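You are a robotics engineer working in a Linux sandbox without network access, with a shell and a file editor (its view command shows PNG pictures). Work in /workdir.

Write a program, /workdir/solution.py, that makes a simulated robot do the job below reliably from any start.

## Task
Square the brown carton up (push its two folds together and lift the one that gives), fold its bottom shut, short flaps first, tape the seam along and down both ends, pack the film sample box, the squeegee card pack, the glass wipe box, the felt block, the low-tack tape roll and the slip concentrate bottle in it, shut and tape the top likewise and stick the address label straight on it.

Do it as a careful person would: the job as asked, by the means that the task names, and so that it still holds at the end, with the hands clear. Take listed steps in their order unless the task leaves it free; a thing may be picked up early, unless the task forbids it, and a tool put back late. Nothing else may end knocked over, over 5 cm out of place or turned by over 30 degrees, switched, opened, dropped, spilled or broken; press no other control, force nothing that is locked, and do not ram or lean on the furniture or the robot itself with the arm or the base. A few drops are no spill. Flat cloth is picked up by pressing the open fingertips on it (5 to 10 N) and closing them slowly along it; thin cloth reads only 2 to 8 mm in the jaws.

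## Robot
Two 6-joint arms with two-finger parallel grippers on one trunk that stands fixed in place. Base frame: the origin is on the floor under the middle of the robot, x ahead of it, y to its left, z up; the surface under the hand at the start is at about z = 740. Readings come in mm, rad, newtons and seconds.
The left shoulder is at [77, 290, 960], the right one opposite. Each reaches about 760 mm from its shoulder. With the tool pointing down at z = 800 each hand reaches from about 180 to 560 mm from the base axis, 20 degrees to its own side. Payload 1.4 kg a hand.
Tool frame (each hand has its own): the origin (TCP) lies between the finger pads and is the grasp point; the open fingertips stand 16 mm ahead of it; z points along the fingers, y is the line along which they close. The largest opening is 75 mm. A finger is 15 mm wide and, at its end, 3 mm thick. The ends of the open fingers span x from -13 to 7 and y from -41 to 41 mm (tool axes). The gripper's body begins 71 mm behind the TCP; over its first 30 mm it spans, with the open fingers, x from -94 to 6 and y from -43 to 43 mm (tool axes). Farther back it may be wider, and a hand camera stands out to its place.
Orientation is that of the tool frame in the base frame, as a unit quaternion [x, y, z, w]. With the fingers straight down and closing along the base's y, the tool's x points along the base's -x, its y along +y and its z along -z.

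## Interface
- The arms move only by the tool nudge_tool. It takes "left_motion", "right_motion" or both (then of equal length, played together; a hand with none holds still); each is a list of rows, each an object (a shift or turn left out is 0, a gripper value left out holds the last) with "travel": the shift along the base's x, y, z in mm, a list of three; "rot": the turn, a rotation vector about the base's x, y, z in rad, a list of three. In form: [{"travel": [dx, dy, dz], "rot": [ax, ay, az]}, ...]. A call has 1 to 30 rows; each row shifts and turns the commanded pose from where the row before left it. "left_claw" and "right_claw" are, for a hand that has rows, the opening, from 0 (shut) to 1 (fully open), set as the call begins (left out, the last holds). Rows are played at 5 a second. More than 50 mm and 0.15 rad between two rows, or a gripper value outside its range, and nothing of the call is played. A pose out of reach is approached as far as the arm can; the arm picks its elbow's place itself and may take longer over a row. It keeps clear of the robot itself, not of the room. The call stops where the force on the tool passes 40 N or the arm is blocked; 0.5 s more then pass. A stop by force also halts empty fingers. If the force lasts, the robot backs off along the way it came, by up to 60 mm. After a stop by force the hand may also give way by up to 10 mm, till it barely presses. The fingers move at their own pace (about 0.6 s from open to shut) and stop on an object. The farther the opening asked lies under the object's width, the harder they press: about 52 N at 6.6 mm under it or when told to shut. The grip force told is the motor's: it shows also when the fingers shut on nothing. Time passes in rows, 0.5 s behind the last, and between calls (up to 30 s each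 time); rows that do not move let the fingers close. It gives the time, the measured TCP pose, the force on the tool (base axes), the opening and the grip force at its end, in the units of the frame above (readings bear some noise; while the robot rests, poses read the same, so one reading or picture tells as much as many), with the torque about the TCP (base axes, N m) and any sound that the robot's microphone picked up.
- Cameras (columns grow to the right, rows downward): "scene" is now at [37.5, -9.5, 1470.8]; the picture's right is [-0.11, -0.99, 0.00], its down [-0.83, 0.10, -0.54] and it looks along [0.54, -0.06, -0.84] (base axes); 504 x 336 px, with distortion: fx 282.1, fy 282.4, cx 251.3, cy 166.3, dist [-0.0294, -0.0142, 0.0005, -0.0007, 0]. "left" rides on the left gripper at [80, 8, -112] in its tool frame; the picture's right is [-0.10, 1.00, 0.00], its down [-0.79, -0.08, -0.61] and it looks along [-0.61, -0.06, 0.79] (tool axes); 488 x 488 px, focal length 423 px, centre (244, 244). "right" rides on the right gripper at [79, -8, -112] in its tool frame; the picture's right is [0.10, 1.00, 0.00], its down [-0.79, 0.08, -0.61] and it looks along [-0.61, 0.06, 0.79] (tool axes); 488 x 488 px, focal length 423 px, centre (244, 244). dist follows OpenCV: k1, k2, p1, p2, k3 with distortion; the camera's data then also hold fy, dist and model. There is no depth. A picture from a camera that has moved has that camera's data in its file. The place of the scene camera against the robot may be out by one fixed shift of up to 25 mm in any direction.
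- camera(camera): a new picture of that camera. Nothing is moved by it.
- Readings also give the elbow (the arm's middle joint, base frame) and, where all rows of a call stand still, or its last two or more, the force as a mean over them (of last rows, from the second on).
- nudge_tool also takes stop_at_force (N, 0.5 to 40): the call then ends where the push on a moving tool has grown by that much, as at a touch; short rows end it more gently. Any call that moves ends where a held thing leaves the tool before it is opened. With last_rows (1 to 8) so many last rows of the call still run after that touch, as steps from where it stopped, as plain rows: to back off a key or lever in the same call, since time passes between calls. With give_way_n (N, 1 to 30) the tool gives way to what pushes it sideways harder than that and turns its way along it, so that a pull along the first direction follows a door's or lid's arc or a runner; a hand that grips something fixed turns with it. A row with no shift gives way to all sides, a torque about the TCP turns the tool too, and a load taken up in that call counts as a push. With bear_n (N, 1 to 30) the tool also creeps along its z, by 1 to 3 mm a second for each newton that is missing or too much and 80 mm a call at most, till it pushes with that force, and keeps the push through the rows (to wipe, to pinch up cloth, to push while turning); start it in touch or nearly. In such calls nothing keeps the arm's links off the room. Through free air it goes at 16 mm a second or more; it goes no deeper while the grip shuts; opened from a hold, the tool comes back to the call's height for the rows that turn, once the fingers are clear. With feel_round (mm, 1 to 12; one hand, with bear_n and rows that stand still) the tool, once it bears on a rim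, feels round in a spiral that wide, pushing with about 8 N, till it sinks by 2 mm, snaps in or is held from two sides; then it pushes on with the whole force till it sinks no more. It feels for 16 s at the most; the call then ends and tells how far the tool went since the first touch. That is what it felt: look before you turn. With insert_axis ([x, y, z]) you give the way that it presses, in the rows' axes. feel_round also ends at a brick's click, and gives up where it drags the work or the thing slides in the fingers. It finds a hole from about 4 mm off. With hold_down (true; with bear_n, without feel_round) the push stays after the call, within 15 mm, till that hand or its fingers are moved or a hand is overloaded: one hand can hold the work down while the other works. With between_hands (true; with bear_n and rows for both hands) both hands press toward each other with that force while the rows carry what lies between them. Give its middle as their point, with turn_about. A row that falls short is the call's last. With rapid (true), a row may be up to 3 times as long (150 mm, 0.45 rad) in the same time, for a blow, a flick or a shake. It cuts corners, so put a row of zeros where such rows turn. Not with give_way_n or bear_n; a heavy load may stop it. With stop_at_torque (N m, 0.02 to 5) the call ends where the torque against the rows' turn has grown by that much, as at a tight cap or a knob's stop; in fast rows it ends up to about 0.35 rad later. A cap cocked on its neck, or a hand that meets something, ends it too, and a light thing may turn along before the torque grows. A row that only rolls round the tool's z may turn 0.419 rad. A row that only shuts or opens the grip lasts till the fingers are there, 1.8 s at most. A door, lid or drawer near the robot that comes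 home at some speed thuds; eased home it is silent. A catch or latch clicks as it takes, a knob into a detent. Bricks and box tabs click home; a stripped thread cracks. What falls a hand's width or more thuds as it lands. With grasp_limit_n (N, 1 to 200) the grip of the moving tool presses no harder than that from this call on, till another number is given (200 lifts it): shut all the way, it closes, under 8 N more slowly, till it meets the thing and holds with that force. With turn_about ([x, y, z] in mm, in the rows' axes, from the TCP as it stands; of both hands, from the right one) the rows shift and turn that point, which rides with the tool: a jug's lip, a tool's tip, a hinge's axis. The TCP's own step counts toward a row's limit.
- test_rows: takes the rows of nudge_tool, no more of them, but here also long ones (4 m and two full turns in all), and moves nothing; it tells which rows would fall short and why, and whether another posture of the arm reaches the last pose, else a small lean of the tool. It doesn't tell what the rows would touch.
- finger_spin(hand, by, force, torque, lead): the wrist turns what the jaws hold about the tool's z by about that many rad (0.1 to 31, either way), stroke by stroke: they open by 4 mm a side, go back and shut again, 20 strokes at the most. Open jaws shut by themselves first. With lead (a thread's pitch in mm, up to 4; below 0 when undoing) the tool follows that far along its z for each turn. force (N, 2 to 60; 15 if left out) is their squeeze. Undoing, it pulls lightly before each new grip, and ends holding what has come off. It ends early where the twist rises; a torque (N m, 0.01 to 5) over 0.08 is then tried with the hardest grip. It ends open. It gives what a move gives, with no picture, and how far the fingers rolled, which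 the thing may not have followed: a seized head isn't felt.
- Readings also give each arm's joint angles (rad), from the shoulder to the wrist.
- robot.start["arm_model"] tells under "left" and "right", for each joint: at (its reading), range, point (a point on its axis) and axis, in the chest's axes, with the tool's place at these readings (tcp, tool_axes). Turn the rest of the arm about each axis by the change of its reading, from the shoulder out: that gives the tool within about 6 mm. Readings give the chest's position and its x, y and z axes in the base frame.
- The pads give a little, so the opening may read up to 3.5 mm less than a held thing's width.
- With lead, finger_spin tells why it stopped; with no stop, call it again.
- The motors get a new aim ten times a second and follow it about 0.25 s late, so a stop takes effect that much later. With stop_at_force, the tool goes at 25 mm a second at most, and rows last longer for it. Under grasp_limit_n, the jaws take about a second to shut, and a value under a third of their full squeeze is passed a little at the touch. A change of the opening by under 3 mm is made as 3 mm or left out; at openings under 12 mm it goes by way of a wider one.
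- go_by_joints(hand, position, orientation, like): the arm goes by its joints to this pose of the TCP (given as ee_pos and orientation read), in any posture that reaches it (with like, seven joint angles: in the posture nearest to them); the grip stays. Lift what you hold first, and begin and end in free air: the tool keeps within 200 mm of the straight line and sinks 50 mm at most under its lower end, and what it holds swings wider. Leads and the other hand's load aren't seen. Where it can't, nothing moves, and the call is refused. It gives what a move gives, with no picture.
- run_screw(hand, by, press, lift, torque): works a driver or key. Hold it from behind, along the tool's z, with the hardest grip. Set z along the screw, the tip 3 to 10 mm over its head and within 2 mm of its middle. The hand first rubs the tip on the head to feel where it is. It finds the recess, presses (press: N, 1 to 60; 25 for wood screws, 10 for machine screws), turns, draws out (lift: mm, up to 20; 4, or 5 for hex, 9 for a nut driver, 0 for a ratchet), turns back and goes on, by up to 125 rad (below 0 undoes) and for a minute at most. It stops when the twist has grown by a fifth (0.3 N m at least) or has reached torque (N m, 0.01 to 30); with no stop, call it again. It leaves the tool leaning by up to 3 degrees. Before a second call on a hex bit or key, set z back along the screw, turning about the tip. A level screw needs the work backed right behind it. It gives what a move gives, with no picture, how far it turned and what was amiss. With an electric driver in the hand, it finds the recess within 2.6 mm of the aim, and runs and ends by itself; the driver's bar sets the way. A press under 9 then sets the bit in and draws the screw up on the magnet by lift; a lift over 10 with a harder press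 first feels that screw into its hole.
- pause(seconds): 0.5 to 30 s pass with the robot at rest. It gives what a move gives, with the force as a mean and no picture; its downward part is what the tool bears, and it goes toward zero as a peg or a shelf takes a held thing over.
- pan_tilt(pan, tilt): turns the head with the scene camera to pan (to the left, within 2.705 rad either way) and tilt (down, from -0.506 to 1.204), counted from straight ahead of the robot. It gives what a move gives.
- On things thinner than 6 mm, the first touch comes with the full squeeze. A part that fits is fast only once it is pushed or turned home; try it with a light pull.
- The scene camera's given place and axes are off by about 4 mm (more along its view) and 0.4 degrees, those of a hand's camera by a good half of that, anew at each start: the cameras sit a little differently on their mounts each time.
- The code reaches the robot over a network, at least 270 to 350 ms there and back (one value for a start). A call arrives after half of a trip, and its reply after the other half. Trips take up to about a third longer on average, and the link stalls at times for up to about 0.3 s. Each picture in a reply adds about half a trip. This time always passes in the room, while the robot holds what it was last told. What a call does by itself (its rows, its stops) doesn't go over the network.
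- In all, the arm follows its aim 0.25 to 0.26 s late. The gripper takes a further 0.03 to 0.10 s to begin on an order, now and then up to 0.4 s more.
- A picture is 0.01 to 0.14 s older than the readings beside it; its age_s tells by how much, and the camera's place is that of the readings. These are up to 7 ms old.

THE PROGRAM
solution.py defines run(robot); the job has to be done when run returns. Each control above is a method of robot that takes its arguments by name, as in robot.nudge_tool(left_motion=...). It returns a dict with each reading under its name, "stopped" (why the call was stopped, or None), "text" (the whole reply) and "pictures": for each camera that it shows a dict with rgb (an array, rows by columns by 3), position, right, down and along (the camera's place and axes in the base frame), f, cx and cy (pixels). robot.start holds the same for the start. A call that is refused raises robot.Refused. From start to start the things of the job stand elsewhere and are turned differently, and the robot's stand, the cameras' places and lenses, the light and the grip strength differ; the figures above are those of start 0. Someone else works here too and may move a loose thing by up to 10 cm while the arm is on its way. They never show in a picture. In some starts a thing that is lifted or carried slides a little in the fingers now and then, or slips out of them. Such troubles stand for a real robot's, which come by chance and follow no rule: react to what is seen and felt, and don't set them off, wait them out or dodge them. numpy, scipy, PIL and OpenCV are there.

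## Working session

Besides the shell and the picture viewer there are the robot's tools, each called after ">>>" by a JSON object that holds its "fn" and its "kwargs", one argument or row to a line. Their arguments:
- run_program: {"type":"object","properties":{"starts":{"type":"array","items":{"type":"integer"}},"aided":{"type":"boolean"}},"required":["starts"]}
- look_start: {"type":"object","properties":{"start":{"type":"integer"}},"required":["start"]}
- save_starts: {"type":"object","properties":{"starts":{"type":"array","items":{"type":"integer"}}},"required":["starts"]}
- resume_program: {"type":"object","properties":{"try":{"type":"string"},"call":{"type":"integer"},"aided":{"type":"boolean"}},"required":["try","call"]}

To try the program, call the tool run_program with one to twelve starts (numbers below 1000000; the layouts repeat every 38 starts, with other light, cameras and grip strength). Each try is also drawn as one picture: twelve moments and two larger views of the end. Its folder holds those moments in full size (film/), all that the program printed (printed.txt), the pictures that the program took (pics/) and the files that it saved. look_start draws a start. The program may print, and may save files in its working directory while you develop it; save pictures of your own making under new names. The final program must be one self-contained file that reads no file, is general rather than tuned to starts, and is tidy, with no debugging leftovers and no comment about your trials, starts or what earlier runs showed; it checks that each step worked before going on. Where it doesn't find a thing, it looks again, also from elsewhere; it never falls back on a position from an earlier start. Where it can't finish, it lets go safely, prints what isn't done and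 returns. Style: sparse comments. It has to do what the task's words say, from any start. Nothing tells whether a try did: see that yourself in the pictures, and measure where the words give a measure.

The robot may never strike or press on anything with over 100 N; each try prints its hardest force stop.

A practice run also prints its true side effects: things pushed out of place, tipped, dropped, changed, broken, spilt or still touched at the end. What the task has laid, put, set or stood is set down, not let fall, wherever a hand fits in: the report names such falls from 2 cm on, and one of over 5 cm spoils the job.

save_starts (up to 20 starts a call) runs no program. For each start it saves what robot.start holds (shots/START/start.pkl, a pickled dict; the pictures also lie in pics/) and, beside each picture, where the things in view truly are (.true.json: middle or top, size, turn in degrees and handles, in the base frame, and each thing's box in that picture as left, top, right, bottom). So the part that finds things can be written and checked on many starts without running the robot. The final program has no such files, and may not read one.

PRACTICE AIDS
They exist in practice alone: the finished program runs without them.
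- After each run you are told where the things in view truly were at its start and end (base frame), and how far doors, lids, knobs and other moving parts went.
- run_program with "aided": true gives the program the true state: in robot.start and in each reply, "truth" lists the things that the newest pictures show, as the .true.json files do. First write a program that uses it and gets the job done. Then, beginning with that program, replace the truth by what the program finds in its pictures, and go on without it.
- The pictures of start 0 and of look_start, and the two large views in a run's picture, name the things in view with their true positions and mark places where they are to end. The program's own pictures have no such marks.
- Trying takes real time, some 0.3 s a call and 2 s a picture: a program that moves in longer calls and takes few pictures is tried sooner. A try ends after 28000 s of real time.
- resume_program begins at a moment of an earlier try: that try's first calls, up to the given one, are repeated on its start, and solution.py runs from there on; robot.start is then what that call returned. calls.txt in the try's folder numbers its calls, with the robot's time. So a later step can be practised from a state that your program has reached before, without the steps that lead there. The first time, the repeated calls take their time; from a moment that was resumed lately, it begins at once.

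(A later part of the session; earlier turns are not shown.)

```bash
cd /workdir; cat src/see.py src/find.py
```

```text
# ---------------------------------------------------------------- matching shapes to pictures

class Prism:
    """A convex solid: a counter-clockwise polygon drawn out along the z of its frame."""

    def __init__(self, T, polygon, low, high):
        self.pose, self.polygon, self.levels = T, np.asarray(polygon, float), (low, high)

    def corners(self):
        return apply(self.pose, [(x, y, z) for z in self.levels for x, y in self.polygon])

    def planes(self):
        side = np.roll(self.polygon, -1, 0) - self.polygon
        normals = np.r_[np.c_[side[:, 1], -side[:, 0], 0 * side[:, 0]] / np.linalg.norm(side, axis=1)[:, None], [-EZ, EZ]] @ self.pose[:3, :3].T
        return normals, (normals * self.corners()[[*range(len(side)), 0, -1]]).sum(1)

    def edges(self):
        """Two corners and two faces for each edge."""
        n = len(self.polygon)
        return [edge for i in range(n) for edge in ((i, (i + 1) % n, i, n), (n + i, n + (i + 1) % n, i, n + 1), (i, n + i, (i - 1) % n, i))]


def cuboid(T, half):
    return Prism(T, half[:2] * np.array([(-1, -1), (1, -1), (1, 1), (-1, 1)]), -half[2], half[2])


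def drum(T, radius, low, high):
    a = np.arange(20) * math.pi / 10
    return Prism(T, 1.008 * radius * np.c_[np.cos(a), np.sin(a)], low, high)


class Groove:
    """A dark line on a surface."""

    def __init__(self, T, a, b):
        self.ends = apply(T, [a, b])

    def corners(self):
        return self.ends


def corners_of(prisms):
    return [p.corners() for p in prisms]


def cast(origin, rays, prisms):
    """For each ray how far along it the first solid is met, and the normal there."""
    best, normal = np.full(len(rays), np.inf), np.zeros((len(rays), 3))
    for prism in prisms:
        normals, offsets = prism.planes()
        rate = rays @ normals.T
        t = (offsets - normals @ origin) / np.where(abs(rate) < 1e-9, 1e-9, rate)
        enter = np.where(rate < 0, t, -np.inf)
        hit = (enter.max(1) < np.minimum(np.where(rate >= 0, t, np.inf).min(1), best)) & (enter.max(1) > 0)
        best[hit], normal[hit] = enter.max(1)[hit], normals[enter.argmax(1)[hit]]
    return best, normal


OUTLINE, INNER, GROOVE = range(3)


class Marks:
    """Points along the edges of a shape that a view should show, as blends of the shape's corners."""

    def __init__(self, view, parts, spacing=4.0):
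        eye, corners, rows, start = view.pose[:3, 3], np.concatenate(corners_of(parts)), [], 0
        pixels, prisms = view.project(corners), [part for part in parts if isinstance(part, Prism)]
        for prism in prisms:
            normals, offsets = prism.planes()
            front, own = normals @ eye > offsets, pixels[start:start + 2 * len(prism.polygon)]
            width = np.min([np.ptp(prism.polygon, axis=0).min(), np.ptp(prism.levels)]) * view.focal[0] / norm(corners[start] - eye)
            for a, b, f, g in prism.edges():
                if front[f] != front[g] or front[f] and normals[f] @ normals[g] < 0.7 and width > 4:
                    n = min(int(norm(own[a] - own[b]) / spacing + 0.7), 150)
                    rows += [(start + a, start + b, (i + 0.5) / n, 0, *own.mean(0)) for i in range(n)]
            start += len(own)
        for a in range(start, len(corners), 2):
            n = min(int(norm(pixels[a] - pixels[a + 1]) / spacing), 150)
            rows += [(a, a + 1, (i + 0.5) / n, 1, 0, 0) for i in range(n)]
        rows = np.array(rows).reshape(-1, 6)
        self.ends, self.share = rows[:, :2].astype(int), rows[:, 2:3]
        points = self.points(corners)
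        here = view.project(points)
        along = view.project(points + 0.01 * (corners[self.ends[:, 1]] - corners[self.ends[:, 0]])) - here
        across = along[:, ::-1] * (1, -1) / (np.linalg.norm(along, axis=1)[:, None] + 1e-9)
        across *= np.where((across * (here - rows[:, 4:])).sum(1) < 0, -1, 1)[:, None]
        depth = apply(inv(view.pose), points)[:, 2]
        seen = (cast(eye, points - eye, prisms)[0] > 1 - 2.5 / np.maximum(depth, 1)) & view.inside(here, -40) & (depth > 30)
        (_, facet), (far, beyond) = (cast(eye, view.rays(here + k * across), prisms) for k in (-2.0, 2.0))
        flush = ((facet * beyond).sum(1) > 0.97) & (abs(np.minimum(far, 1e4) - depth) < 0.025 * depth)
        self.kind = np.where(rows[:, 3] > 0, GROOVE, np.where(np.isinf(far), OUTLINE, INNER))
        keep = seen & (~flush | (self.kind == GROOVE))
        self.ends, self.share, self.kind, self.here, self.across = self.ends[keep], self.share[keep], self.kind[keep], here[keep], across[keep]

    def points(self, corners):
        return corners[self.ends[:, 0]] * (1 - self.share) + corners[self.ends[:, 1]] * self.share

    def offsets(self, pixels):
        return ((pixels - self.here) * self.across).sum(1)

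    def read(self, view, own, reach):
        """Evidence for an edge at steps across each mark; own tells where the picture has the thing's colours."""
        step = max(0.5, reach / 30)
        self.steps = np.arange(-reach - 4, reach + 4.01, step)
        line = self.here[:, None] + self.steps[:, None] * self.across[:, None]
        side = 1.2 * self.across[:, None, ::-1] * (1, -1)
        colour = sum(sample(view.balanced, line + k * side) for k in (-1, 0, 1)) / 3
        mine, k = sample(own.astype(np.float32), line), max(1, round(2.5 / step))
        within, without = np.roll(mine, k, 1), np.roll(mine, -k, 1)
        level = ndimage.maximum_filter1d(colour.max(-1), 2 * k + 1, 1) + 0.5
        slope = np.linalg.norm(ndimage.gaussian_filter1d(colour, max(0.7 / step, 0.7), 1, order=1), axis=-1) / step / level
        dip = ndimage.gaussian_filter1d(colour[..., 0], max(1.6 / step, 1), 1, order=2) / step ** 2 / level
        evidence = np.choose(self.kind[:, None], [slope * within * (1 - 0.8 * without) / 0.05, slope * np.maximum(within, without) / 0.035,
                                                  np.maximum(dip, 0) * np.minimum(np.roll(mine, 2 * k, 1), np.roll(mine, -2 * k, 1)) / 0.004])
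        self.clear = ndimage.minimum_filter1d(sample(view.open, line) * view.inside(line, 1), 2 * k + 1, 1)
        peak = evidence / (ndimage.maximum_filter1d(evidence, 2 * k + 1, 1) + 1e-6)
        self.evidence = np.minimum(evidence, 1.0) ** 2 * peak ** 6 * self.clear * step

    def match(self, offsets, spread):
        """Where across each mark the edge is likeliest to be, and how sure that is."""
        nearness = np.exp(-0.5 * ((self.steps - offsets[:, None]) / spread) ** 2)
        weights = self.evidence * nearness
        total = weights.sum(1)
        return weights @ self.steps / (total + 1e-9), total / (total + 0.25), (self.clear * nearness).sum(1) / nearness.sum(1).clip(1e-9)


def slopes(f, x, steps):
    here = f(x)
    return here, np.column_stack([(f(x + d) - here) / d.sum() for d in np.diag(steps)])


def fit(view, own, shape, guess, spread, blurs=(3.0, 1.5), start=None):
    """Adjust the numbers x till the edges of shape(x) lie on the picture's; gives x, the share of edges found, and x's covariance."""
    x, spread, share, normal = np.array(guess if start is None else start, float), np.asarray(spread, float), 0.0, None
    for blur in blurs:
        marks = Marks(view, shape(x))
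        if len(marks.kind) < 8:
            return x, 0.0, np.diag(spread ** 2)
        marks.read(view, own, 3.5 * blur)
        offsets, J = slopes(lambda y: marks.offsets(view.project(marks.points(np.concatenate(corners_of(shape(y)))))), x, 1e-3 * spread)
        for width in blur * vec(1.3, 1.3, 1, 1, 0.8, 0.8, 0.7):
            target, sure, clear = marks.match(offsets, width)
            weight = sure * np.where(marks.kind == INNER, 0.5, 1.0) / (0.5 + 0.4 * width) ** 2
            normal = (J.T * weight) @ J + np.diag(spread ** -2)
            change = np.linalg.solve(normal, (J.T * weight) @ (target - offsets) + (guess - x) / spread ** 2)
            x, offsets = x + change, offsets + J @ change
        outer = (marks.kind == OUTLINE) * clear
        share = float((np.minimum(sure / 0.75, 1) * outer).sum() / (outer.sum() + 3))
    return x, share, np.linalg.inv(normal)


def support(view, own, parts):
    """How many more of a shape's edges the picture shows than not."""
    marks = Marks(view, parts, 3.0)
    marks.read(view, own, 3)
    _, sure, clear = marks.match(np.zeros(len(marks.kind)), 1.3)
    return float(((sure - np.where(marks.kind == OUTLINE, 0.45, 0.25)) * clear).sum())


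def cover(view, own, prisms):
    """The share of a shape's outline that has its colours."""
    mask = view.paint(corners_of(prisms)) * view.open
    return float((mask * own).sum() / (mask.sum() + 5))


def search(view, own, shape, guesses, reach):
    """Slide each guess (x, y, ...) by up to reach mm to where its outline covers its colours best; the best come first."""
    gain, found = np.minimum((2 * own - 1) * view.open, view.worktop).astype(np.float32), []
    for guess in guesses:
        x = np.array(guess, float)
        for span in (reach, min(reach, 12.0)):
            clouds = corners_of(shape(x))
            middle = np.concatenate(clouds).mean(0)
            J = (view.project(middle + np.eye(3)[:2]) - view.project(middle)).T
            left, top, wide, high = cv2.boundingRect(view.paint(clouds).astype(np.uint8))
            if not wide:
                break
            k = int(min(span * abs(J).max(), 200)) + 1
            window = np.pad(gain, k)[top:top + high + 2 * k, left:left + wide + 2 * k]
            scores = cv2.matchTemplate(window, view.paint(clouds)[top:top + high, left:left + wide], cv2.TM_CCORR)
            scores -= 1e-3 * np.hypot(*np.mgrid[-k:k + 1, -k:k + 1])
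            x[:2] = view.on_level(view.project(middle) + cv2.minMaxLoc(scores)[3] - k, middle[2])[:2] - middle[:2] + x[:2]
        found.append(((view.paint(corners_of(shape(x))) * gain).sum(), x))
    return [x for _, x in sorted(found, key=lambda a: -a[0])]


# ---------------------------------------------------------------- finding things

def brown(view):
    return view.coloured(33, 7, 0.27)


def table_bounds(view):
    """Least and greatest x and y of the plain top in front of the robot."""
    x, y = np.arange(150, 1100, 4.0), np.arange(-800, 801, 4.0)
    pixels = view.project(np.stack(np.meshgrid(x, y, [TABLE], indexing='ij'), -1)[:, :, 0])
    strange = (sample(view.saturation, pixels) > 0.18) | (abs(np.log(sample(view.light, pixels))) > 0.55)
    seen = sample(view.open, pixels) * view.inside(pixels) + 1e-6
    rows = np.average(strange[:, abs(y) < 480], 1, seen[:, abs(y) < 480]) > 0.8
    near, far = x[rows & (x < 400)].max(initial=185), x[rows & (x > 600)].min(initial=1100)
    columns = np.average(strange[(x > near) & (x < far)], 0, seen[(x > near) & (x < far)]) > 0.88
    return np.array([(near, y[columns & (y < -350)].max(initial=-700)), (far, y[columns & (y > 350)].min(initial=700))])


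def over_table(view, bounds, z=TABLE):
    spot = view.on_level(view.pixels(), z)[..., :2]
    return ((spot > bounds[0] + (6, 25)) & (spot < bounds[1] - 25)).all(-1) * view.open


def blobs(mask, least):
    """Pixels of the patches in a mask, the largest first."""
    count, labels, stats, _ = cv2.connectedComponentsWithStats((mask > 0.5).astype(np.uint8))
    order = sorted(range(1, count), key=lambda k: -stats[k, 4])
    return [np.argwhere(labels == k)[:, ::-1] for k in order[:6] if stats[k, 4] >= least]


def oblong(points):
    """Middle, heading of the long side and size of the least rectangle round points on a level."""
    middle, (a, b), angle = cv2.minAreaRect(points[:, :2].astype(np.float32))
    return vec(*middle, rad(angle + 90 * (b > a))), vec(max(a, b), min(a, b))


def slot_contrast(view, B):
    slots = np.concatenate([np.linspace(*line.corners(), 20) for line in flat_carton(B)[-3:-1]])
    light = sample(view.light, view.project(slots[:, None] + np.arange(-14, 15, 2)[:, None] * B[:3, 0]))
    return float(np.median(1 - light.min(1) / np.median(light, 1)))


def spot_flat(view):
    """Place and heading of the flat carton, or None."""
    own = brown(view)
    solid = cv2.morphologyEx(cv2.morphologyEx(own * view.worktop, cv2.MORPH_CLOSE, np.ones((4, 4))), cv2.MORPH_OPEN, np.ones((15, 15)))

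    def shape(x):
        return flat_carton(lying(*x).pose)
    fits = []
    for blob in blobs(solid, 3000)[:2]:
        guess = oblong(view.on_level(blob, TABLE + 10))[0]
        for x in search(view, own, shape, [guess + (0, 0, rad(a)) for a in (0, -6, 6, -14, 14, 90)], 40)[:3]:
            x = max((x, x + (0, 0, math.pi)), key=lambda x: slot_contrast(view, lying(*x).pose))
            fits.append(fit(view, own, shape, x, (15, 15, 0.1), (6, 3, 1.5)))
    x, share, _ = max(fits, key=lambda f: support(view, own, shape(f[0])), default=(None, 0, None))
    return x if share > 0.6 and cover(view, own, shape(x)) > 0.85 else None


def spot_poster(view, bounds):
    """Solids round the white sheet that leans at the back of the table."""
    beside = view.on_level(view.pixels(), TABLE)[..., 1]
    white = cv2.morphologyEx(view.white(), cv2.MORPH_CLOSE, np.ones((3, 3))) * (beside > bounds[0, 1]) * (beside < bounds[1, 1])
    for blob in blobs(cv2.morphologyEx(white, cv2.MORPH_OPEN, np.ones((2, 2))), 2500):
        spots = view.on_level(blob, TABLE)
        foot = spots[spots[:, 0] < np.percentile(spots[:, 0], 3) + 40]
        if foot[:, 0].min() > 450:
            def shape(x):
                return [cuboid(*block(level(*x[:3]) @ pose(R=rot(EY, x[3])), (0, -x[4] / 2, 0), (4, x[4] / 2, x[5])))]
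            low, high = np.percentile(foot, (1, 99), axis=0)
            guess = (low[0], (low[1] + high[1]) / 2, 0, 0.2, high[1] - low[1], 320)
            x = fit(view, paper(view), shape, guess, (15, 15, 0.05, 0.15, 25, 60), (10, 6, 3, 1.5))[0]
            print('   poster', x.round(2).tolist()) #DEV
            return [block(level(*x[:3]) @ pose(R=rot(EY, x[3])), (-4, -x[4] / 2 - 4, -20), (120, x[4] / 2 + 4, x[5] + 10))]
    return []


def read_flaps(view, own, box, keys):
    """The angles of these flaps at which the borders between the carton's boards best follow the picture's edges."""
    left, top, wide, high = cv2.boundingRect(view.paint(corners_of(box.moved(box.pose, flaps={key: -0.3 for key in keys}).prisms()), 4).astype(np.uint8))
    window = np.s_[top:top + high, left:left + wide]
    rays, clear, own = view.rays(view.pixels()[window]).reshape(-1, 3), view.open[window], own[window]
    colour = view.balanced[window] / np.median(view.light[window][own >= 0.4 * own.max()])
    down, across = (np.linalg.norm(ndimage.gaussian_filter(colour, (0.8, 0.8, 0), order), axis=-1) for order in ((1, 0, 0), (0, 1, 0)))
    slope = np.hypot(down, across) + 1e-6
    sharp = ramp(slope - ndimage.median_filter(slope, 9), 0, 0.05)
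    down, across = ((g / slope * sharp - 0.2) * clear for g in (down, across))
    plain = 0.25 * (own * ramp(colour.max(-1), 0.5, 0.75) - 0.9 - 0.7 * sharp) * clear

    def depth(solid):
        return cast(view.pose[:3, 3], rays, [cuboid(*solid)])[0].reshape(high, wide)
    angles = {key: np.radians(range(-10, 101 if key[0] in SHORT else 91, 5)) for key in keys}
    layers = {key: [depth(box.moved(box.pose, flaps={key: a}).flap(*key)) for a in angles[key]] for key in keys}
    fixed = [np.full((high, wide), 1e5)] + [depth(solid) for solid in box.solids(but=keys)]
    ground, board = np.min(fixed, 0), np.argmin(fixed, 0) + len(keys) + 1

    def score(picks):
        nearest = np.argmin([ground] + [layers[key][k] for key, k in picks.items()], 0)
        ids = np.where(nearest > 0, nearest, board).astype(np.uint8)
        edges = ((ids[1:] != ids[:-1]) * (down[1:] + down[:-1])).sum() + ((ids[:, 1:] != ids[:, :-1]) * (across[:, 1:] + across[:, :-1])).sum()
        faces = plain[(nearest > 0) & (cv2.morphologyEx(ids, cv2.MORPH_GRADIENT, np.ones((3, 3))) == 0)].sum()
        return edges / 2 + faces - 15 * sum(min(abs(angles[key][k] - box.flaps[key]), 0.6) for key, k in picks.items())
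    picks = {key: int(np.argmin(abs(angles[key] - box.flaps[key]))) for key in keys}
    for key in keys * 2:
        picks[key] = max(range(len(angles[key])), key=lambda k: score({**picks, key: k}))
    view.curves = {key: np.array([score({**picks, key: k}) for k in range(len(angles[key]))]) for key in keys} #DEV
    return {key: angles[key][k] for key, k in picks.items()}


def gun_shape(G):
    return [drum(G @ pose(ROLL), 53.5, -24, 24), cuboid(*block(G, (-153, -30, -15), (-30, -8, 15)))]


def gun_colours(view):
    return np.maximum(view.coloured(2, 9, 0.42), view.coloured(24, 12, 0.55))


def spot_gun(view, free):
    own = gun_colours(view)
    for blob in blobs(own * free, 300)[:3]:
        middle = view.on_level(blob, GUN_LEVEL).mean(0)

        def shape(x):
            return gun_shape(level(*x, GUN_LEVEL))
        best = search(view, own, shape, [(*middle[:2], a) for a in np.radians(range(-180, 180, 10))], 50)[0]
        x = fit(view, own, shape, best, (15, 15, 0.15))[0]
        handle = view.project(apply(level(*x, GUN_LEVEL), [(along, -19, 10) for along in range(-125, -50, 10)]))
        if cover(view, own, shape(x)) > 0.7 and (sample(own * view.open, handle) * view.inside(handle)).mean() > 0.6:
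            return level(*x, GUN_LEVEL)
    return None


def label_shape(L):
    return [cuboid(L, vec(*LABEL / 2, 0.1))]


def paper(view):
    return cv2.morphologyEx(view.white(), cv2.MORPH_CLOSE, np.ones((5, 5)))


def spot_label(view, free, z):
    """The label's frame with x away from the robot, or None."""
    own = paper(view) * free
    for blob in blobs(own, 250):
        guess, size = oblong(view.on_level(blob, z))
        if abs(size - LABEL).max() < 22:
            guess[2] = wrap(guess[2], math.pi)
            return level(*fit(view, own, lambda x: label_shape(level(*x, z)), guess, (10, 10, 0.1), (2, 1.2))[0], z)
    return None


def zoom(view, point):
    """Pixels to the millimetre at a point."""
    return view.focal[0] / norm(view.pose[:3, 3] - point)


def good_colours(view, good, point):
    hue = view.coloured(*good.hue)
    own = np.maximum(hue, view.white() if good.printed else ndimage.binary_fill_holes(hue > 0.5))
    return cv2.morphologyEx(own.astype(np.float32), cv2.MORPH_CLOSE, np.ones((int(3 + 4 * zoom(view, point)),) * 2))


def spot_good(view, good, free):
    """The pose on the table in which a good fits the picture, or None; the good takes on the way of lying that fits best."""
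    def shape(x):
        return good.shape(level(*x))
    found, before = [], good.rest
    for blob, rest in itertools.product(blobs(view.coloured(*good.hue) * free, 12)[:3], good.rests):
        good.lie(rest)
        middle = view.on_level(blob, TABLE + good.size[2] / 2).mean(0)
        own, blur = good_colours(view, good, middle), max(1.2, 1.5 * zoom(view, middle))
        turns = np.radians([0] if good.is_round else range(0, 180 if rest == good.rests[0] else 360, 12))
        for start in search(view, own, shape, [(*middle[:2], a) for a in turns], 30)[:2]:
            x, share, _ = fit(view, own, shape, start, (10, 10, 1e-3 if good.is_round else 0.2), (1.8 * blur, blur))
            found.append((share + cover(view, own, shape(x)) - 0.15 * (rest != before), level(*x), rest))
    _, P, rest = max([f for f in found if f[0] > 1.35], key=rating, default=(0, None, before))
    good.lie(rest)
    view.score = _ #DEV
    view.all = [round(f[0], 2) for f in found] #DEV
    return P
```

```bash
cd /workdir; cat src/fold.py; grep -n "def good_colours" -A32 src/sight.py; cat src/job.py
```

```text
# ---------------------------------------------------------------- folding

RIDGES = np.array([(-44, 12, -46), (-44, -12, -46), (4, 17, -46), (4, -17, -46)], float)


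def pointed(point, R, contact=TIP):
    return pose(np.asarray(point, float) - R @ contact, R)


def leaning(heading, lean, roll=0.0):
    """Tool axes with the fingers leant from straight down towards a heading; the camera is on top at no roll."""
    d = vec(math.cos(heading), math.sin(heading), 0)
    return facing(d * math.sin(lean) - EZ * math.cos(lean), d * math.cos(lean) + EZ * math.sin(lean)) @ rot(EZ, roll)


def sole_path(C, heading, roll, angles):
    """Poses that bear down on a flap's free edge with a flank of the shut fingers; heading 0 is tips inward."""
    toes = math.copysign(1, math.cos(heading))
    R = leaning(heading - math.pi / 2, rad(55), roll)
    ridges = RIDGES @ R.T
    rise = np.arctan2(ridges[:, 2], toes * ridges[:, 1])
    ridge = unit(RIDGES[np.argmin(rise)])
    reach = abs(math.cos(rise.min())) / max(abs((R @ ridge)[1]), 0.5)
    for angle in angles:
        slope = rad(np.interp(angle, (0, 15, 35), (16, 10, 0)))
        want = -toes * slope + rad(np.interp(angle, (65, 95), (0, 13 * (toes > 0))))
        contact = TIP + ridge * 26 * reach + vec(5 * np.sign(ridge[0]), 3 * np.sign(ridge[1]), -2)
        T = pointed(rot(EX, rad(angle)) @ (0, BOARD, FLAP), rot(EX, toes * (want - rise.min())) @ R, contact)
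        yield C @ T, contact, C[:3, :3] @ (0, -math.tan(slope), -1)


class Folding:
    def choose(self, options, what, least=0.0):
        """The best of (score, ...) options; one that was tried before yields to others that are nearly as good."""
        def name(option):
            return (what, *[a for a in option[1:] if isinstance(a, (int, str))])
        options = list(options)
        best = max((o for o in options if o[0] >= least - 5 * min(self.attempt, 3)), key=lambda o: o[0] - 4 * self.tried[name(o)], default=None)
        if best is None:
            print('   best', max([o[0] for o in options], default=None)) #DEV
            raise Trouble('found no way to ' + what)
        self.tried[name(best)] += 1
        print('   choose', what, [round(float(a), 1) if isinstance(a, float) else a for a in best if isinstance(a, (int, float, str))]) #DEV
        return best[1:]

    def aside(self, h):
        return pose((210, SIGN[h] * 470, 1010), facing((0.25, 0, -1), -EX))

    def alone(self, h, T, **how):
        """Bring one hand to T with the other out of its way."""
        b, o = self.bot, OTHER[h]
        near = b.gaps(h, b.posture(h, T), skip=[*b.solids, 'table'])[0] < 90
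        b.travel(**{h: T}, **({o: self.aside(o)} if near else {}), **how)

    def together(self, **how):
        try:
            self.bot.travel(**how)
        except Slip:
            raise
        except Trouble:
            self.bot.travel(left=self.aside('left'))
            self.bot.travel(**how)

    def pinches(self, end, spot):
        """Ways to pinch the upper flap at one end of the lying carton and to stand it on or near a spot."""
        b, box = self.bot, self.box
        wall = max(LONG, key=lambda w: box.crease(w, end)[2, 3])

        def pinch(tilt, slant, along, side):
            return box.crease(wall, end, -tilt) @ pose((along, BOARD / 2, 55), facing((math.sin(slant), 0, -math.cos(slant)), side * EX))

        def way(start, goal):
            inward = -(goal @ inv(box.pose) @ box.crease(wall, end))[:3, 1]
            A, B = shifted(start, 45 * EZ), shifted(goal, 30 * EZ + 25 * inward)
            return [shifted(blend(A, B, t), 45 * math.sin(math.pi * t) * EZ) for t in np.linspace(0, 1, 9)] + [shifted(goal, 12 * EZ + 18 * inward)]
        offsets = np.array([(0, 0, 0), (0, 0, -0.14), (-20, 0, 0), (15, -15, -0.14), (-45, -10, 0), (-70, -40, -0.1)])
        goals = [(0.25 * norm(d * (1, 1, 150)), standing(*(spot + d + (0, 0, half)), end)) for d in offsets for half in (0, math.pi)]
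        goals = [(cost, goal.pose) for cost, goal in goals if norm(rotvec(goal.pose @ inv(box.pose))) < 2.1 and self.standing_room(goal, 75) > -20]
        for h, tilt, slant, along, side in itertools.product(SIDES, (15, 25), range(-60, 61, 15), (-40, 0, 40), (1, -1)):
            grip, held = pinch(rad(tilt), rad(slant), along, side), inv(box.pose) @ pinch(0, rad(slant), along, side)
            ends = [(cost, goal) for cost, goal in goals if solve_arm(h, goal @ held)[1] > 0]
            if not ends or solve_arm(h, grip)[1] < 0:
                continue
            room = min(b.merit(h, [grip], skip=['carton', 'arm']), b.merit(h, [grip @ pose((0, 0, -55))], opening=60, skip=['arm']))
            for cost, goal in ends if room > 0 else []:
                path = [T @ held for T in way(grip @ inv(held), goal)]
                score = min(room, b.merit(h, path + [goal @ held @ pose((0, 0, -40))], skip=['carton', 'arm']))
                yield score - 0.1 * (tilt - 15) - 0.03 * abs(along) - cost, h, tilt, slant, along, grip, held, path, goal

    def stand_up(self, end, spot):
        b, box = self.bot, self.box
        h, tilt, _, _, grip, held, path, goal = self.choose(self.pinches(end, spot), 'stand the carton up', -20)
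        arm = b.arm[h]
        astride = shifted(grip, -0.9 * tilt * EZ)
        self.alone(h, astride @ pose((0, 0, -55)), claw={h: 60})
        if self.stirred():
            return
        b.settle(h)
        b.move(**{h: astride}, speed=60)
        b.move(**{h: grip}, claw={h: 0}, least=3, rest=3)
        self.note('pinched w%.1f' % b.width(h)) #DEV
        if not 0.5 < b.width(h) < 8:
            b.move(claw={h: 60}, rest=2)
            b.move(**{h: astride @ pose((0, 0, -55))})
            raise Trouble('the flap is not in the fingers')
        arm.grasp(1.0, inv(held)[:3, 3], arm.holds, 60)
        b.move(**{h: path[:-1]}, speed=110, spin=0.45, rest=2)
        self.note('path') #DEV
        b.move(**{h: [path[-1], shifted(goal, -4 * EZ) @ held]}, speed=35)
        self.note('down') #DEV
        arm.release()
        b.move(claw={h: 30}, rest=2)
        self.note('open') #DEV
        b.move(**{h: [goal @ held @ pose((0, 0, -40)), shifted(goal @ held @ pose((0, 0, -50)), 15 * EZ)]}, speed=70)
        self.resurvey([box.moved(goal), box.moved(box.pose)])

    def soles(self, wall, end, hands, shifts):
        """Ways to fold a flap inward, each with its score."""
        b, box = self.bot, self.box
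        angles = np.linspace(deg(box.flaps[wall, end]), 86, 10)
        rest = {'carton': box.solids(but=[(wall, end)] + [(w, end) for w in RIM if box.flaps[w, end] > rad(30 if wall in LONG else 70)])}
        for h, shift, heading, roll in itertools.product(hands, shifts, (0, 20, -20, 180, 160, 200), range(-90, 91, 30)):
            C = shifted(box.crease(wall, end), shift * self.seam(end)[:3, 0])
            steps = list(sole_path(C, rad(heading), rad(roll), angles))
            sweep = [shifted(steps[0][0], 30 * EZ)] + [T for T, _, _ in steps[::3]]
            score = b.merit(h, sweep, skip=['arm'], opening=0, instead=rest)
            yield score - 10 * abs(math.sin(rad(heading))) - 0.04 * (abs(roll) + abs(shift)), h, shift, heading, roll, sweep, steps

    def pins(self, wall, end, beside):
        """Ways to hold a flap down with the left fingertips while the one on the wall beside is folded."""
        b, box = self.bot, self.box
        C, leftward = box.crease(wall, end), self.seam(end)[:3, 0]
        away = np.sign(C[:3, 0] @ (leftward if wall in LONG else C[:3, 3] - box.crease(beside, end)[:3, 3]))
        rest = {'carton': box.solids(but=[(wall, end)])}
        angles = np.linspace(min(box.flaps[wall, end], rad(85)), math.pi / 2, 3)
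        for out, veer, lean, roll in itertools.product((65, 85) if wall in LONG else (20, 32), (0, 20, -20), (15, 30, 45, 55), (180, 135, 225, 90, -90)):
            R = leaning(heading_of(-leftward) + rad(veer), rad(lean), rad(roll))
            poses = [pointed(apply(box.crease(wall, end, a), (away * out, BOARD, 50)), R) for a in angles]
            poses = [shifted(poses[0], z * EZ) for z in (60, 15)] + poses
            yield b.merit('left', poses[::2], skip=['arm', 'fingers'], opening=0, instead=rest) - 0.03 * lean, out, veer, lean, roll, poses

    def pairs(self, soles, pins, besides=()):
        """Ways to fold a flap with the right hand while the left one, also clear of some poses besides, pins another."""
        b = self.bot
        soles, pins = (sorted(options, key=lambda o: -o[0])[:n] for options, n in ((soles, 20), (pins, 50)))
        down, up = (b.arm['left'].balls(np.array([b.posture('left', o[-1][k]) for o in pins]), 0) for k in (-1, 0))
        for score, _, *way, sweep, steps in soles:
            right = [b.arm['right'].balls(b.posture('right', T), 0) for T in [*sweep, *besides]]
            room = np.min([ball_gaps(down, r) for r in right] + [ball_gaps(up, right[-1 if besides else 0])], 0) - 8
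            for (own, *how, poses), gap in zip(pins, room):
                yield min(score, own, gap) + 0.1 * min(own, gap, 25), *way, *how, sweep, steps, poses

    def pin(self, poses, force):
        b = self.bot
        b.move(left=poses[1], speed=80)
        b.settle('left', within=2)
        b.move(left=poses[2:], press={'left': -force * EZ}, speed=35)
        self.note('pinned') #DEV

    def unpin(self, poses):
        self.bot.move(left=poses[1::-1], press={'left': np.zeros(3)}, speed=80)

    def bear(self, h, steps, force):
        """Bring a flap down under the hand's flank; gives the poses passed, which are all unless it jammed or was missed."""
        b = self.bot
        b.settle(h, within=2.5)
        b.move(**{h: steps[0][0]}, speed=50)
        for begin, end in ((1, 3), (3, 5), (5, 7), (7, 10)):
            b.arm[h].contact = steps[end - 2][1]
            stop = b.move(**{h: [T for T, _, _ in steps[begin:end]]}, press={h: force * steps[end - 1][2]}, speed=35)
            self.note('press') #DEV
            if stop or not -42 < b.error(h)[2] < 22:
                return [T for T, _, _ in steps[:end - 1]]
        return [T for T, _, _ in steps]

    def ease(self, h, passed, above):
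        back = passed[-2:2:-1] + [shifted(passed[min(2, len(passed) - 1)], 15 * EZ), above]
        self.bot.move(**{h: back}, press={h: np.zeros(3)}, speed=90)
        self.bot.arm[h].contact = TIP

    def fold_short(self, wall, end, dwell):
        b = self.bot
        h, *_, sweep, steps = self.choose(self.soles(wall, end, SIDES, [0]), 'fold a short %s flap' % end, -8)
        self.alone(h, sweep[0], claw={h: 0})
        if not self.stirred():
            passed = self.bear(h, steps, 5.5)
            if len(passed) == len(steps):
                b.pause(dwell)
                self.box.flaps[wall, end] = rad(50)
            self.ease(h, passed, sweep[0])

    def long_ways(self, wall, end, pins, besides=()):
        return self.pairs(self.soles(wall, end, ['right'], (-15, -45, -70, -85)), pins, besides)

    def fold_long(self, end, short, first, second):
        """Fold both long flaps with the right hand, while the left pins a short flap and then the first long one."""
        b, box = self.bot, self.box
        what = 'fold the long %s flaps' % end
        *_, sweep, steps, pin = self.choose(self.long_ways(first, end, self.pins(short, end, first)), what, -8)
        self.together(left=pin[0], right=sweep[0], claw={'left': 0, 'right': 0})
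        if self.stirred():
            return
        self.pin(pin, 3.5)
        passed = self.bear('right', steps, 8.0)
        self.unpin(pin)
        if len(passed) == len(steps):
            box.flaps.update({(first, end): rad(90), (short, end): rad(90)})
            self.survey()
            pin = self.choose(self.long_ways(second, end, self.pins(first, end, second), sweep), what, -8)[-1]
            b.travel(left=pin[0])
            self.pin(pin, 6.5)
            self.ease('right', passed, sweep[0])
            self.survey()
            *_, sweep, steps, _ = self.choose(self.long_ways(second, end, [(25, pin[-1:])]), what, -8)
            b.travel(right=sweep[0])
            passed = self.bear('right', steps, 8.0)
            if len(passed) == len(steps):
                b.pause(15)
                box.flaps[second, end] = rad(52)
            self.unpin([pin[0], shifted(pin[1], 10 * EZ)])
            box.flaps[first, end] = rad(52)
        self.ease('right', passed, sweep[0])

    def straddles(self, wall, end, depth):
        b, box = self.bot, self.box
        C, rest = box.crease(wall, end), {'carton': [box.flap(w, end) for w in LONG]}
        for h, side, lean in itertools.product(SIDES, (1, -1), range(-45, 46, 5)):
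            R = facing((math.sin(rad(lean)), 0, -math.cos(rad(lean))), side * EX)
            poses = [C @ pointed((0.5 * depth * math.tan(rad(lean)), -15, z), R) for z in (65, 20, 0, -depth)]
            score = b.merit(h, poses, skip=['carton', 'arm'], opening=60)
            if score > -10:
                yield min(score, b.merit(h, poses, skip=['arm'], opening=60, instead=rest) + 8) - 0.1 * abs(lean), h, lean, poses

    def break_crease(self, wall, end):
        """With a finger each side of the wall, bend the flap well past level so that it stays down; False if that was not begun."""
        b, box, outward = self.bot, self.box, self.box.crease(wall, end)[:3, 1]
        h, _, (above, *way) = self.choose(self.straddles(wall, end, 30 if end == 'top' else 36), 'set the %s %s flap' % (wall, end), -8)
        self.alone(h, above, claw={h: 60})
        if self.stirred():
            return False
        b.settle(h, within=2)
        for out in (4, 12):
            touch, level, deep = (shifted(T, out * outward) for T in way)
            b.move(**{h: [touch, level]}, press={h: -7 * EZ}, speed=50)
            self.note('level') #DEV
            if b.error(h)[2] < 15:
                b.move(**{h: deep}, press={h: -6 * EZ}, speed=40)
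                self.note('deep') #DEV
            if b.error(h)[2] < 15:
                b.move(**{h: shifted(deep, (6 - out / 2) * outward)}, claw={h: 22}, press={h: -4 * EZ}, least=2, rest=2)
                self.note('squeezed') #DEV
                b.pause(15)
                b.move(**{h: deep}, claw={h: 60}, least=2, rest=1)
                box.flaps[wall, end] = rad(87)
                break
            b.move(**{h: shifted(touch, 15 * EZ)}, press={h: np.zeros(3)}, speed=90)
        else:
            level = b.aim(h)
        b.move(**{h: [level, above]}, press={h: np.zeros(3)}, speed=90)
        return True


# ---------------------------------------------------------------- the job

class Job(Looking, Planning, Squaring, Folding, Taping, Turning, Packing, Labelling):
    def __init__(self, robot):
        self.bot = Bot(robot)
        self.scene_error = np.zeros(6)
        self.goods, self.gun_grip = all_goods(), WORK_GRIP
        self.box = self.gun = self.gun_home = self.label = self.bounds = None
        self.taped, self.done, self.doubts = set(), [], []
        self.tried, self.attempt = collections.Counter(), 0

    def retire(self):
        b = self.bot
        away = {h: self.aside(h) for h in SIDES if norm(b.aim(h)[:3, 3] - self.aside(h)[:3, 3]) > 40}
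        if away:
            self.together(**away)
            for h in away:
                b.rebase(h)

    def stirred(self, by=7.0):
        """Look whether the carton has been moved."""
        before = self.box.moved(self.box.pose)
        if not self.survey():
            self.take_stock()
            return True
        if abs(twist(inv(before.pose) @ self.box.pose) * (1, 1, 1, 120, 120, 120)).max() > by:
            return True
        self.box.__dict__.update(before.__dict__)
        self.mind_carton()
        return False

    def begin(self):
        b = self.bot
        b.solids['unknown'] = [block(np.eye(4), (200, -800, 700), (900, 800, 815))]
        b.solids['poster'] = [block(np.eye(4), (600, -450, TABLE), (950, 450, 1010))]
        b.last = b.robot.pan_tilt(pan=0.0, tilt=1.0)
        b.travel(left=self.aside('left'), right=self.aside('right'), claw={'left': 75, 'right': 75})
        view = self.look('scene')
        self.bounds = table_bounds(view)
        b.solids['poster'] = spot_poster(view, self.bounds) or b.solids['poster']
        self.find_flat()
        self.calibrate()
        for name in self.take_stock():
            self.seek(name, vec(450, -400 if name in ('gun', 'label') else 250))
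        del b.solids['unknown']

    def upper_end(self):
        return next((end for end in END if END[end] * self.box.pose[2, 2] > 0.7), None)

    def square_up(self):
        squeezes = itertools.chain((23, 27), itertools.repeat(30))
        for _ in range(12):
            shear = deg(self.box.shear)
            if shear > 79:
                return
            if shear > 26:
                self.set_square(140)
                continue
            if shear < 10 and norm(self.flat_change(self.flat_goal) * (1, 1, 150)) > 20:
                self.flat_goal = self.flat_spot()
            if shear < 10 and norm(self.flat_change(self.flat_goal) * (1, 1, 150)) > 20:
                self.slide_flat(self.flat_goal)
            else:
                self.open_flat(next(squeezes) if shear < 10 else 14)
        raise Trouble('the carton does not stay square')

    def set_up(self, end, spot):
        """Get the carton to stand on a spot with one end up."""
        for _ in range(8):
            if self.upper_end() == end:
                return
            if self.upper_end():
                self.lay_down()
            else:
                self.stand_up(end, spot)
        raise Trouble('could not stand the carton up')

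    def bring(self, spot, within=20):
        for _ in range(4):
            change = spot - place_of(self.box.pose)
            change[2] = wrap(change[2], math.pi)
            if norm(change * (1, 1, 200)) < within:
                return
            self.move_box(shifted(turned(self.box.pose, EZ, change[2]), (*change[:2], 0)))

    def shut(self, end):
        """Fold the short flaps, then the long ones. These jam unless one short flap is set to stay down and the other is pinned."""
        box, bent = self.box, collections.Counter()
        for _ in range(14):
            self.inspect()
            self.ck('shut ' + end) #DEV
            angle = {wall: deg(box.flaps[wall, end]) for wall in RIM}
            braced = self.taped or max(angle[wall] for wall in SHORT) > 35
            self.bring(self.tape_spot, 35 if braced else 90)
            near, far = sorted(SHORT, key=lambda w: -box.crease(w, end)[1, 3])
            first, second = sorted(LONG, key=lambda w: box.crease(w, end)[0, 3])
            if min(angle[first], angle[second]) > 35:
                return
            free, springy = angle[first] < 35, angle[far] < 79 and not (bent[near] and angle[near] >= 79)
            if free and angle[far] < 35:
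                self.fold_short(far, end, 2)
            elif free and springy and bent[far] < 2:
                bent[far] += self.break_crease(far, end)
            elif free and angle[near] < 35:
                self.fold_short(near, end, 5)
            elif free and springy and bent[near] < 2:
                bent[near] += self.break_crease(near, end)
            else:
                self.fold_long(end, far if bent[near] and angle[near] > angle[far] else near, first, second)
        raise Trouble('the %s flaps do not stay folded' % end)

    def seal(self, end):
        if not self.attempt or self.tape_shown(end)[0] <= 0.4:
            self.shut(end)
        self.bring(self.tape_spot, 25)
        self.take_gun()
        self.ck('gun ' + end) #DEV
        self.tape(end)
        self.lay_gun(self.gun, self.gun_grip)
        along, down = self.tape_shown(end)
        if along < 0.9 or down < 25:
            raise Trouble('the tape does not lie along the whole seam and down the end')
        self.taped.add(end)
        self.mind_carton()

    def steps(self):
        yield 'look round', self.begin
        yield 'plan the work', self.choose_spots
        yield 'make room', self.clear_table
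        yield 'square the carton up', self.square_up
        yield 'stand it bottom up', lambda: self.set_up('bottom', self.tape_spot)
        yield 'fold and tape the bottom', lambda: self.seal('bottom')
        yield 'turn it over', lambda: self.set_up('top', self.pack_spot)
        for good in self.goods:
            yield good.name, lambda good=good: self.pack(good)
        yield 'move it to be taped', lambda: self.bring(self.tape_spot)
        yield 'fold and tape the top', lambda: self.seal('top')
        yield 'put the tape gun back', self.return_gun
        yield 'address label', self.put_label
        yield 'clear the hands', self.retire

    def back_off(self, h):
        b, T = self.bot, self.bot.aim(h)
        outward = unit((T[:3, 3] - self.box.pose[:3, 3]) * (1, 1, 0)) if self.box else -EX
        ways = [shifted(T, up * EZ - back * T[:3, 2] + out * outward) for up, back, out in ((45, 25, 0), (60, 0, 0), (15, 50, 0), (25, 0, 45), (0, 0, 0))]
        b.move(**{h: max(ways, key=lambda U: b.merit(h, [U]) + b.merit(h, [blend(T, U, 0.3)]))}, speed=70)

    def hands_off(self):
        """Stop pushing, back off a little and set down whatever is held."""
        b = self.bot
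        with contextlib.suppress(Trouble):
            b.move(**{h: b.at(h) if b.merit(h, [b.at(h)]) > -100 else b.aim(h) for h in SIDES}, press={h: np.zeros(3) for h in SIDES}, least=4)
        for h, arm in b.arm.items():
            arm.contact = TIP
            with contextlib.suppress(Trouble):
                self.back_off(h)
            if arm.taken:
                T, opening = arm.taken
                with contextlib.suppress(Trouble):
                    b.travel(**{h: shifted(T, 40 * EZ)}, speed=160)
                with contextlib.suppress(Trouble):
                    b.move(**{h: [shifted(T, 40 * EZ), T]}, speed=50)
                arm.release()
                b.move(claw={h: opening}, rest=2)
                self.back_off(h)

    def recover(self):
        self.hands_off()
        self.take_stock() if self.done else self.retire()

    def work(self):
        """Do the steps in turn, each in several attempts if need be; gives the names of those not done."""
        for name, step in self.steps():
            if name in self.done: continue #DEV
            for self.attempt in range(6):
                try:
                    if self.attempt:
                        self.recover()
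                    step()
                except Exception as why:
                    print('%s: %s' % (name, why))
                    self.troubled(name, why, self.attempt) #DEV
                else:
                    self.done.append(name)
                    self.tried.clear()
                    self.ck(name) #DEV
                    break
            if name not in self.done:
                    self.hands_off()
                    self.retire()
                break
            if name == self.until: break #DEV
        return [name for name, _ in self.steps() if name not in self.done]
```

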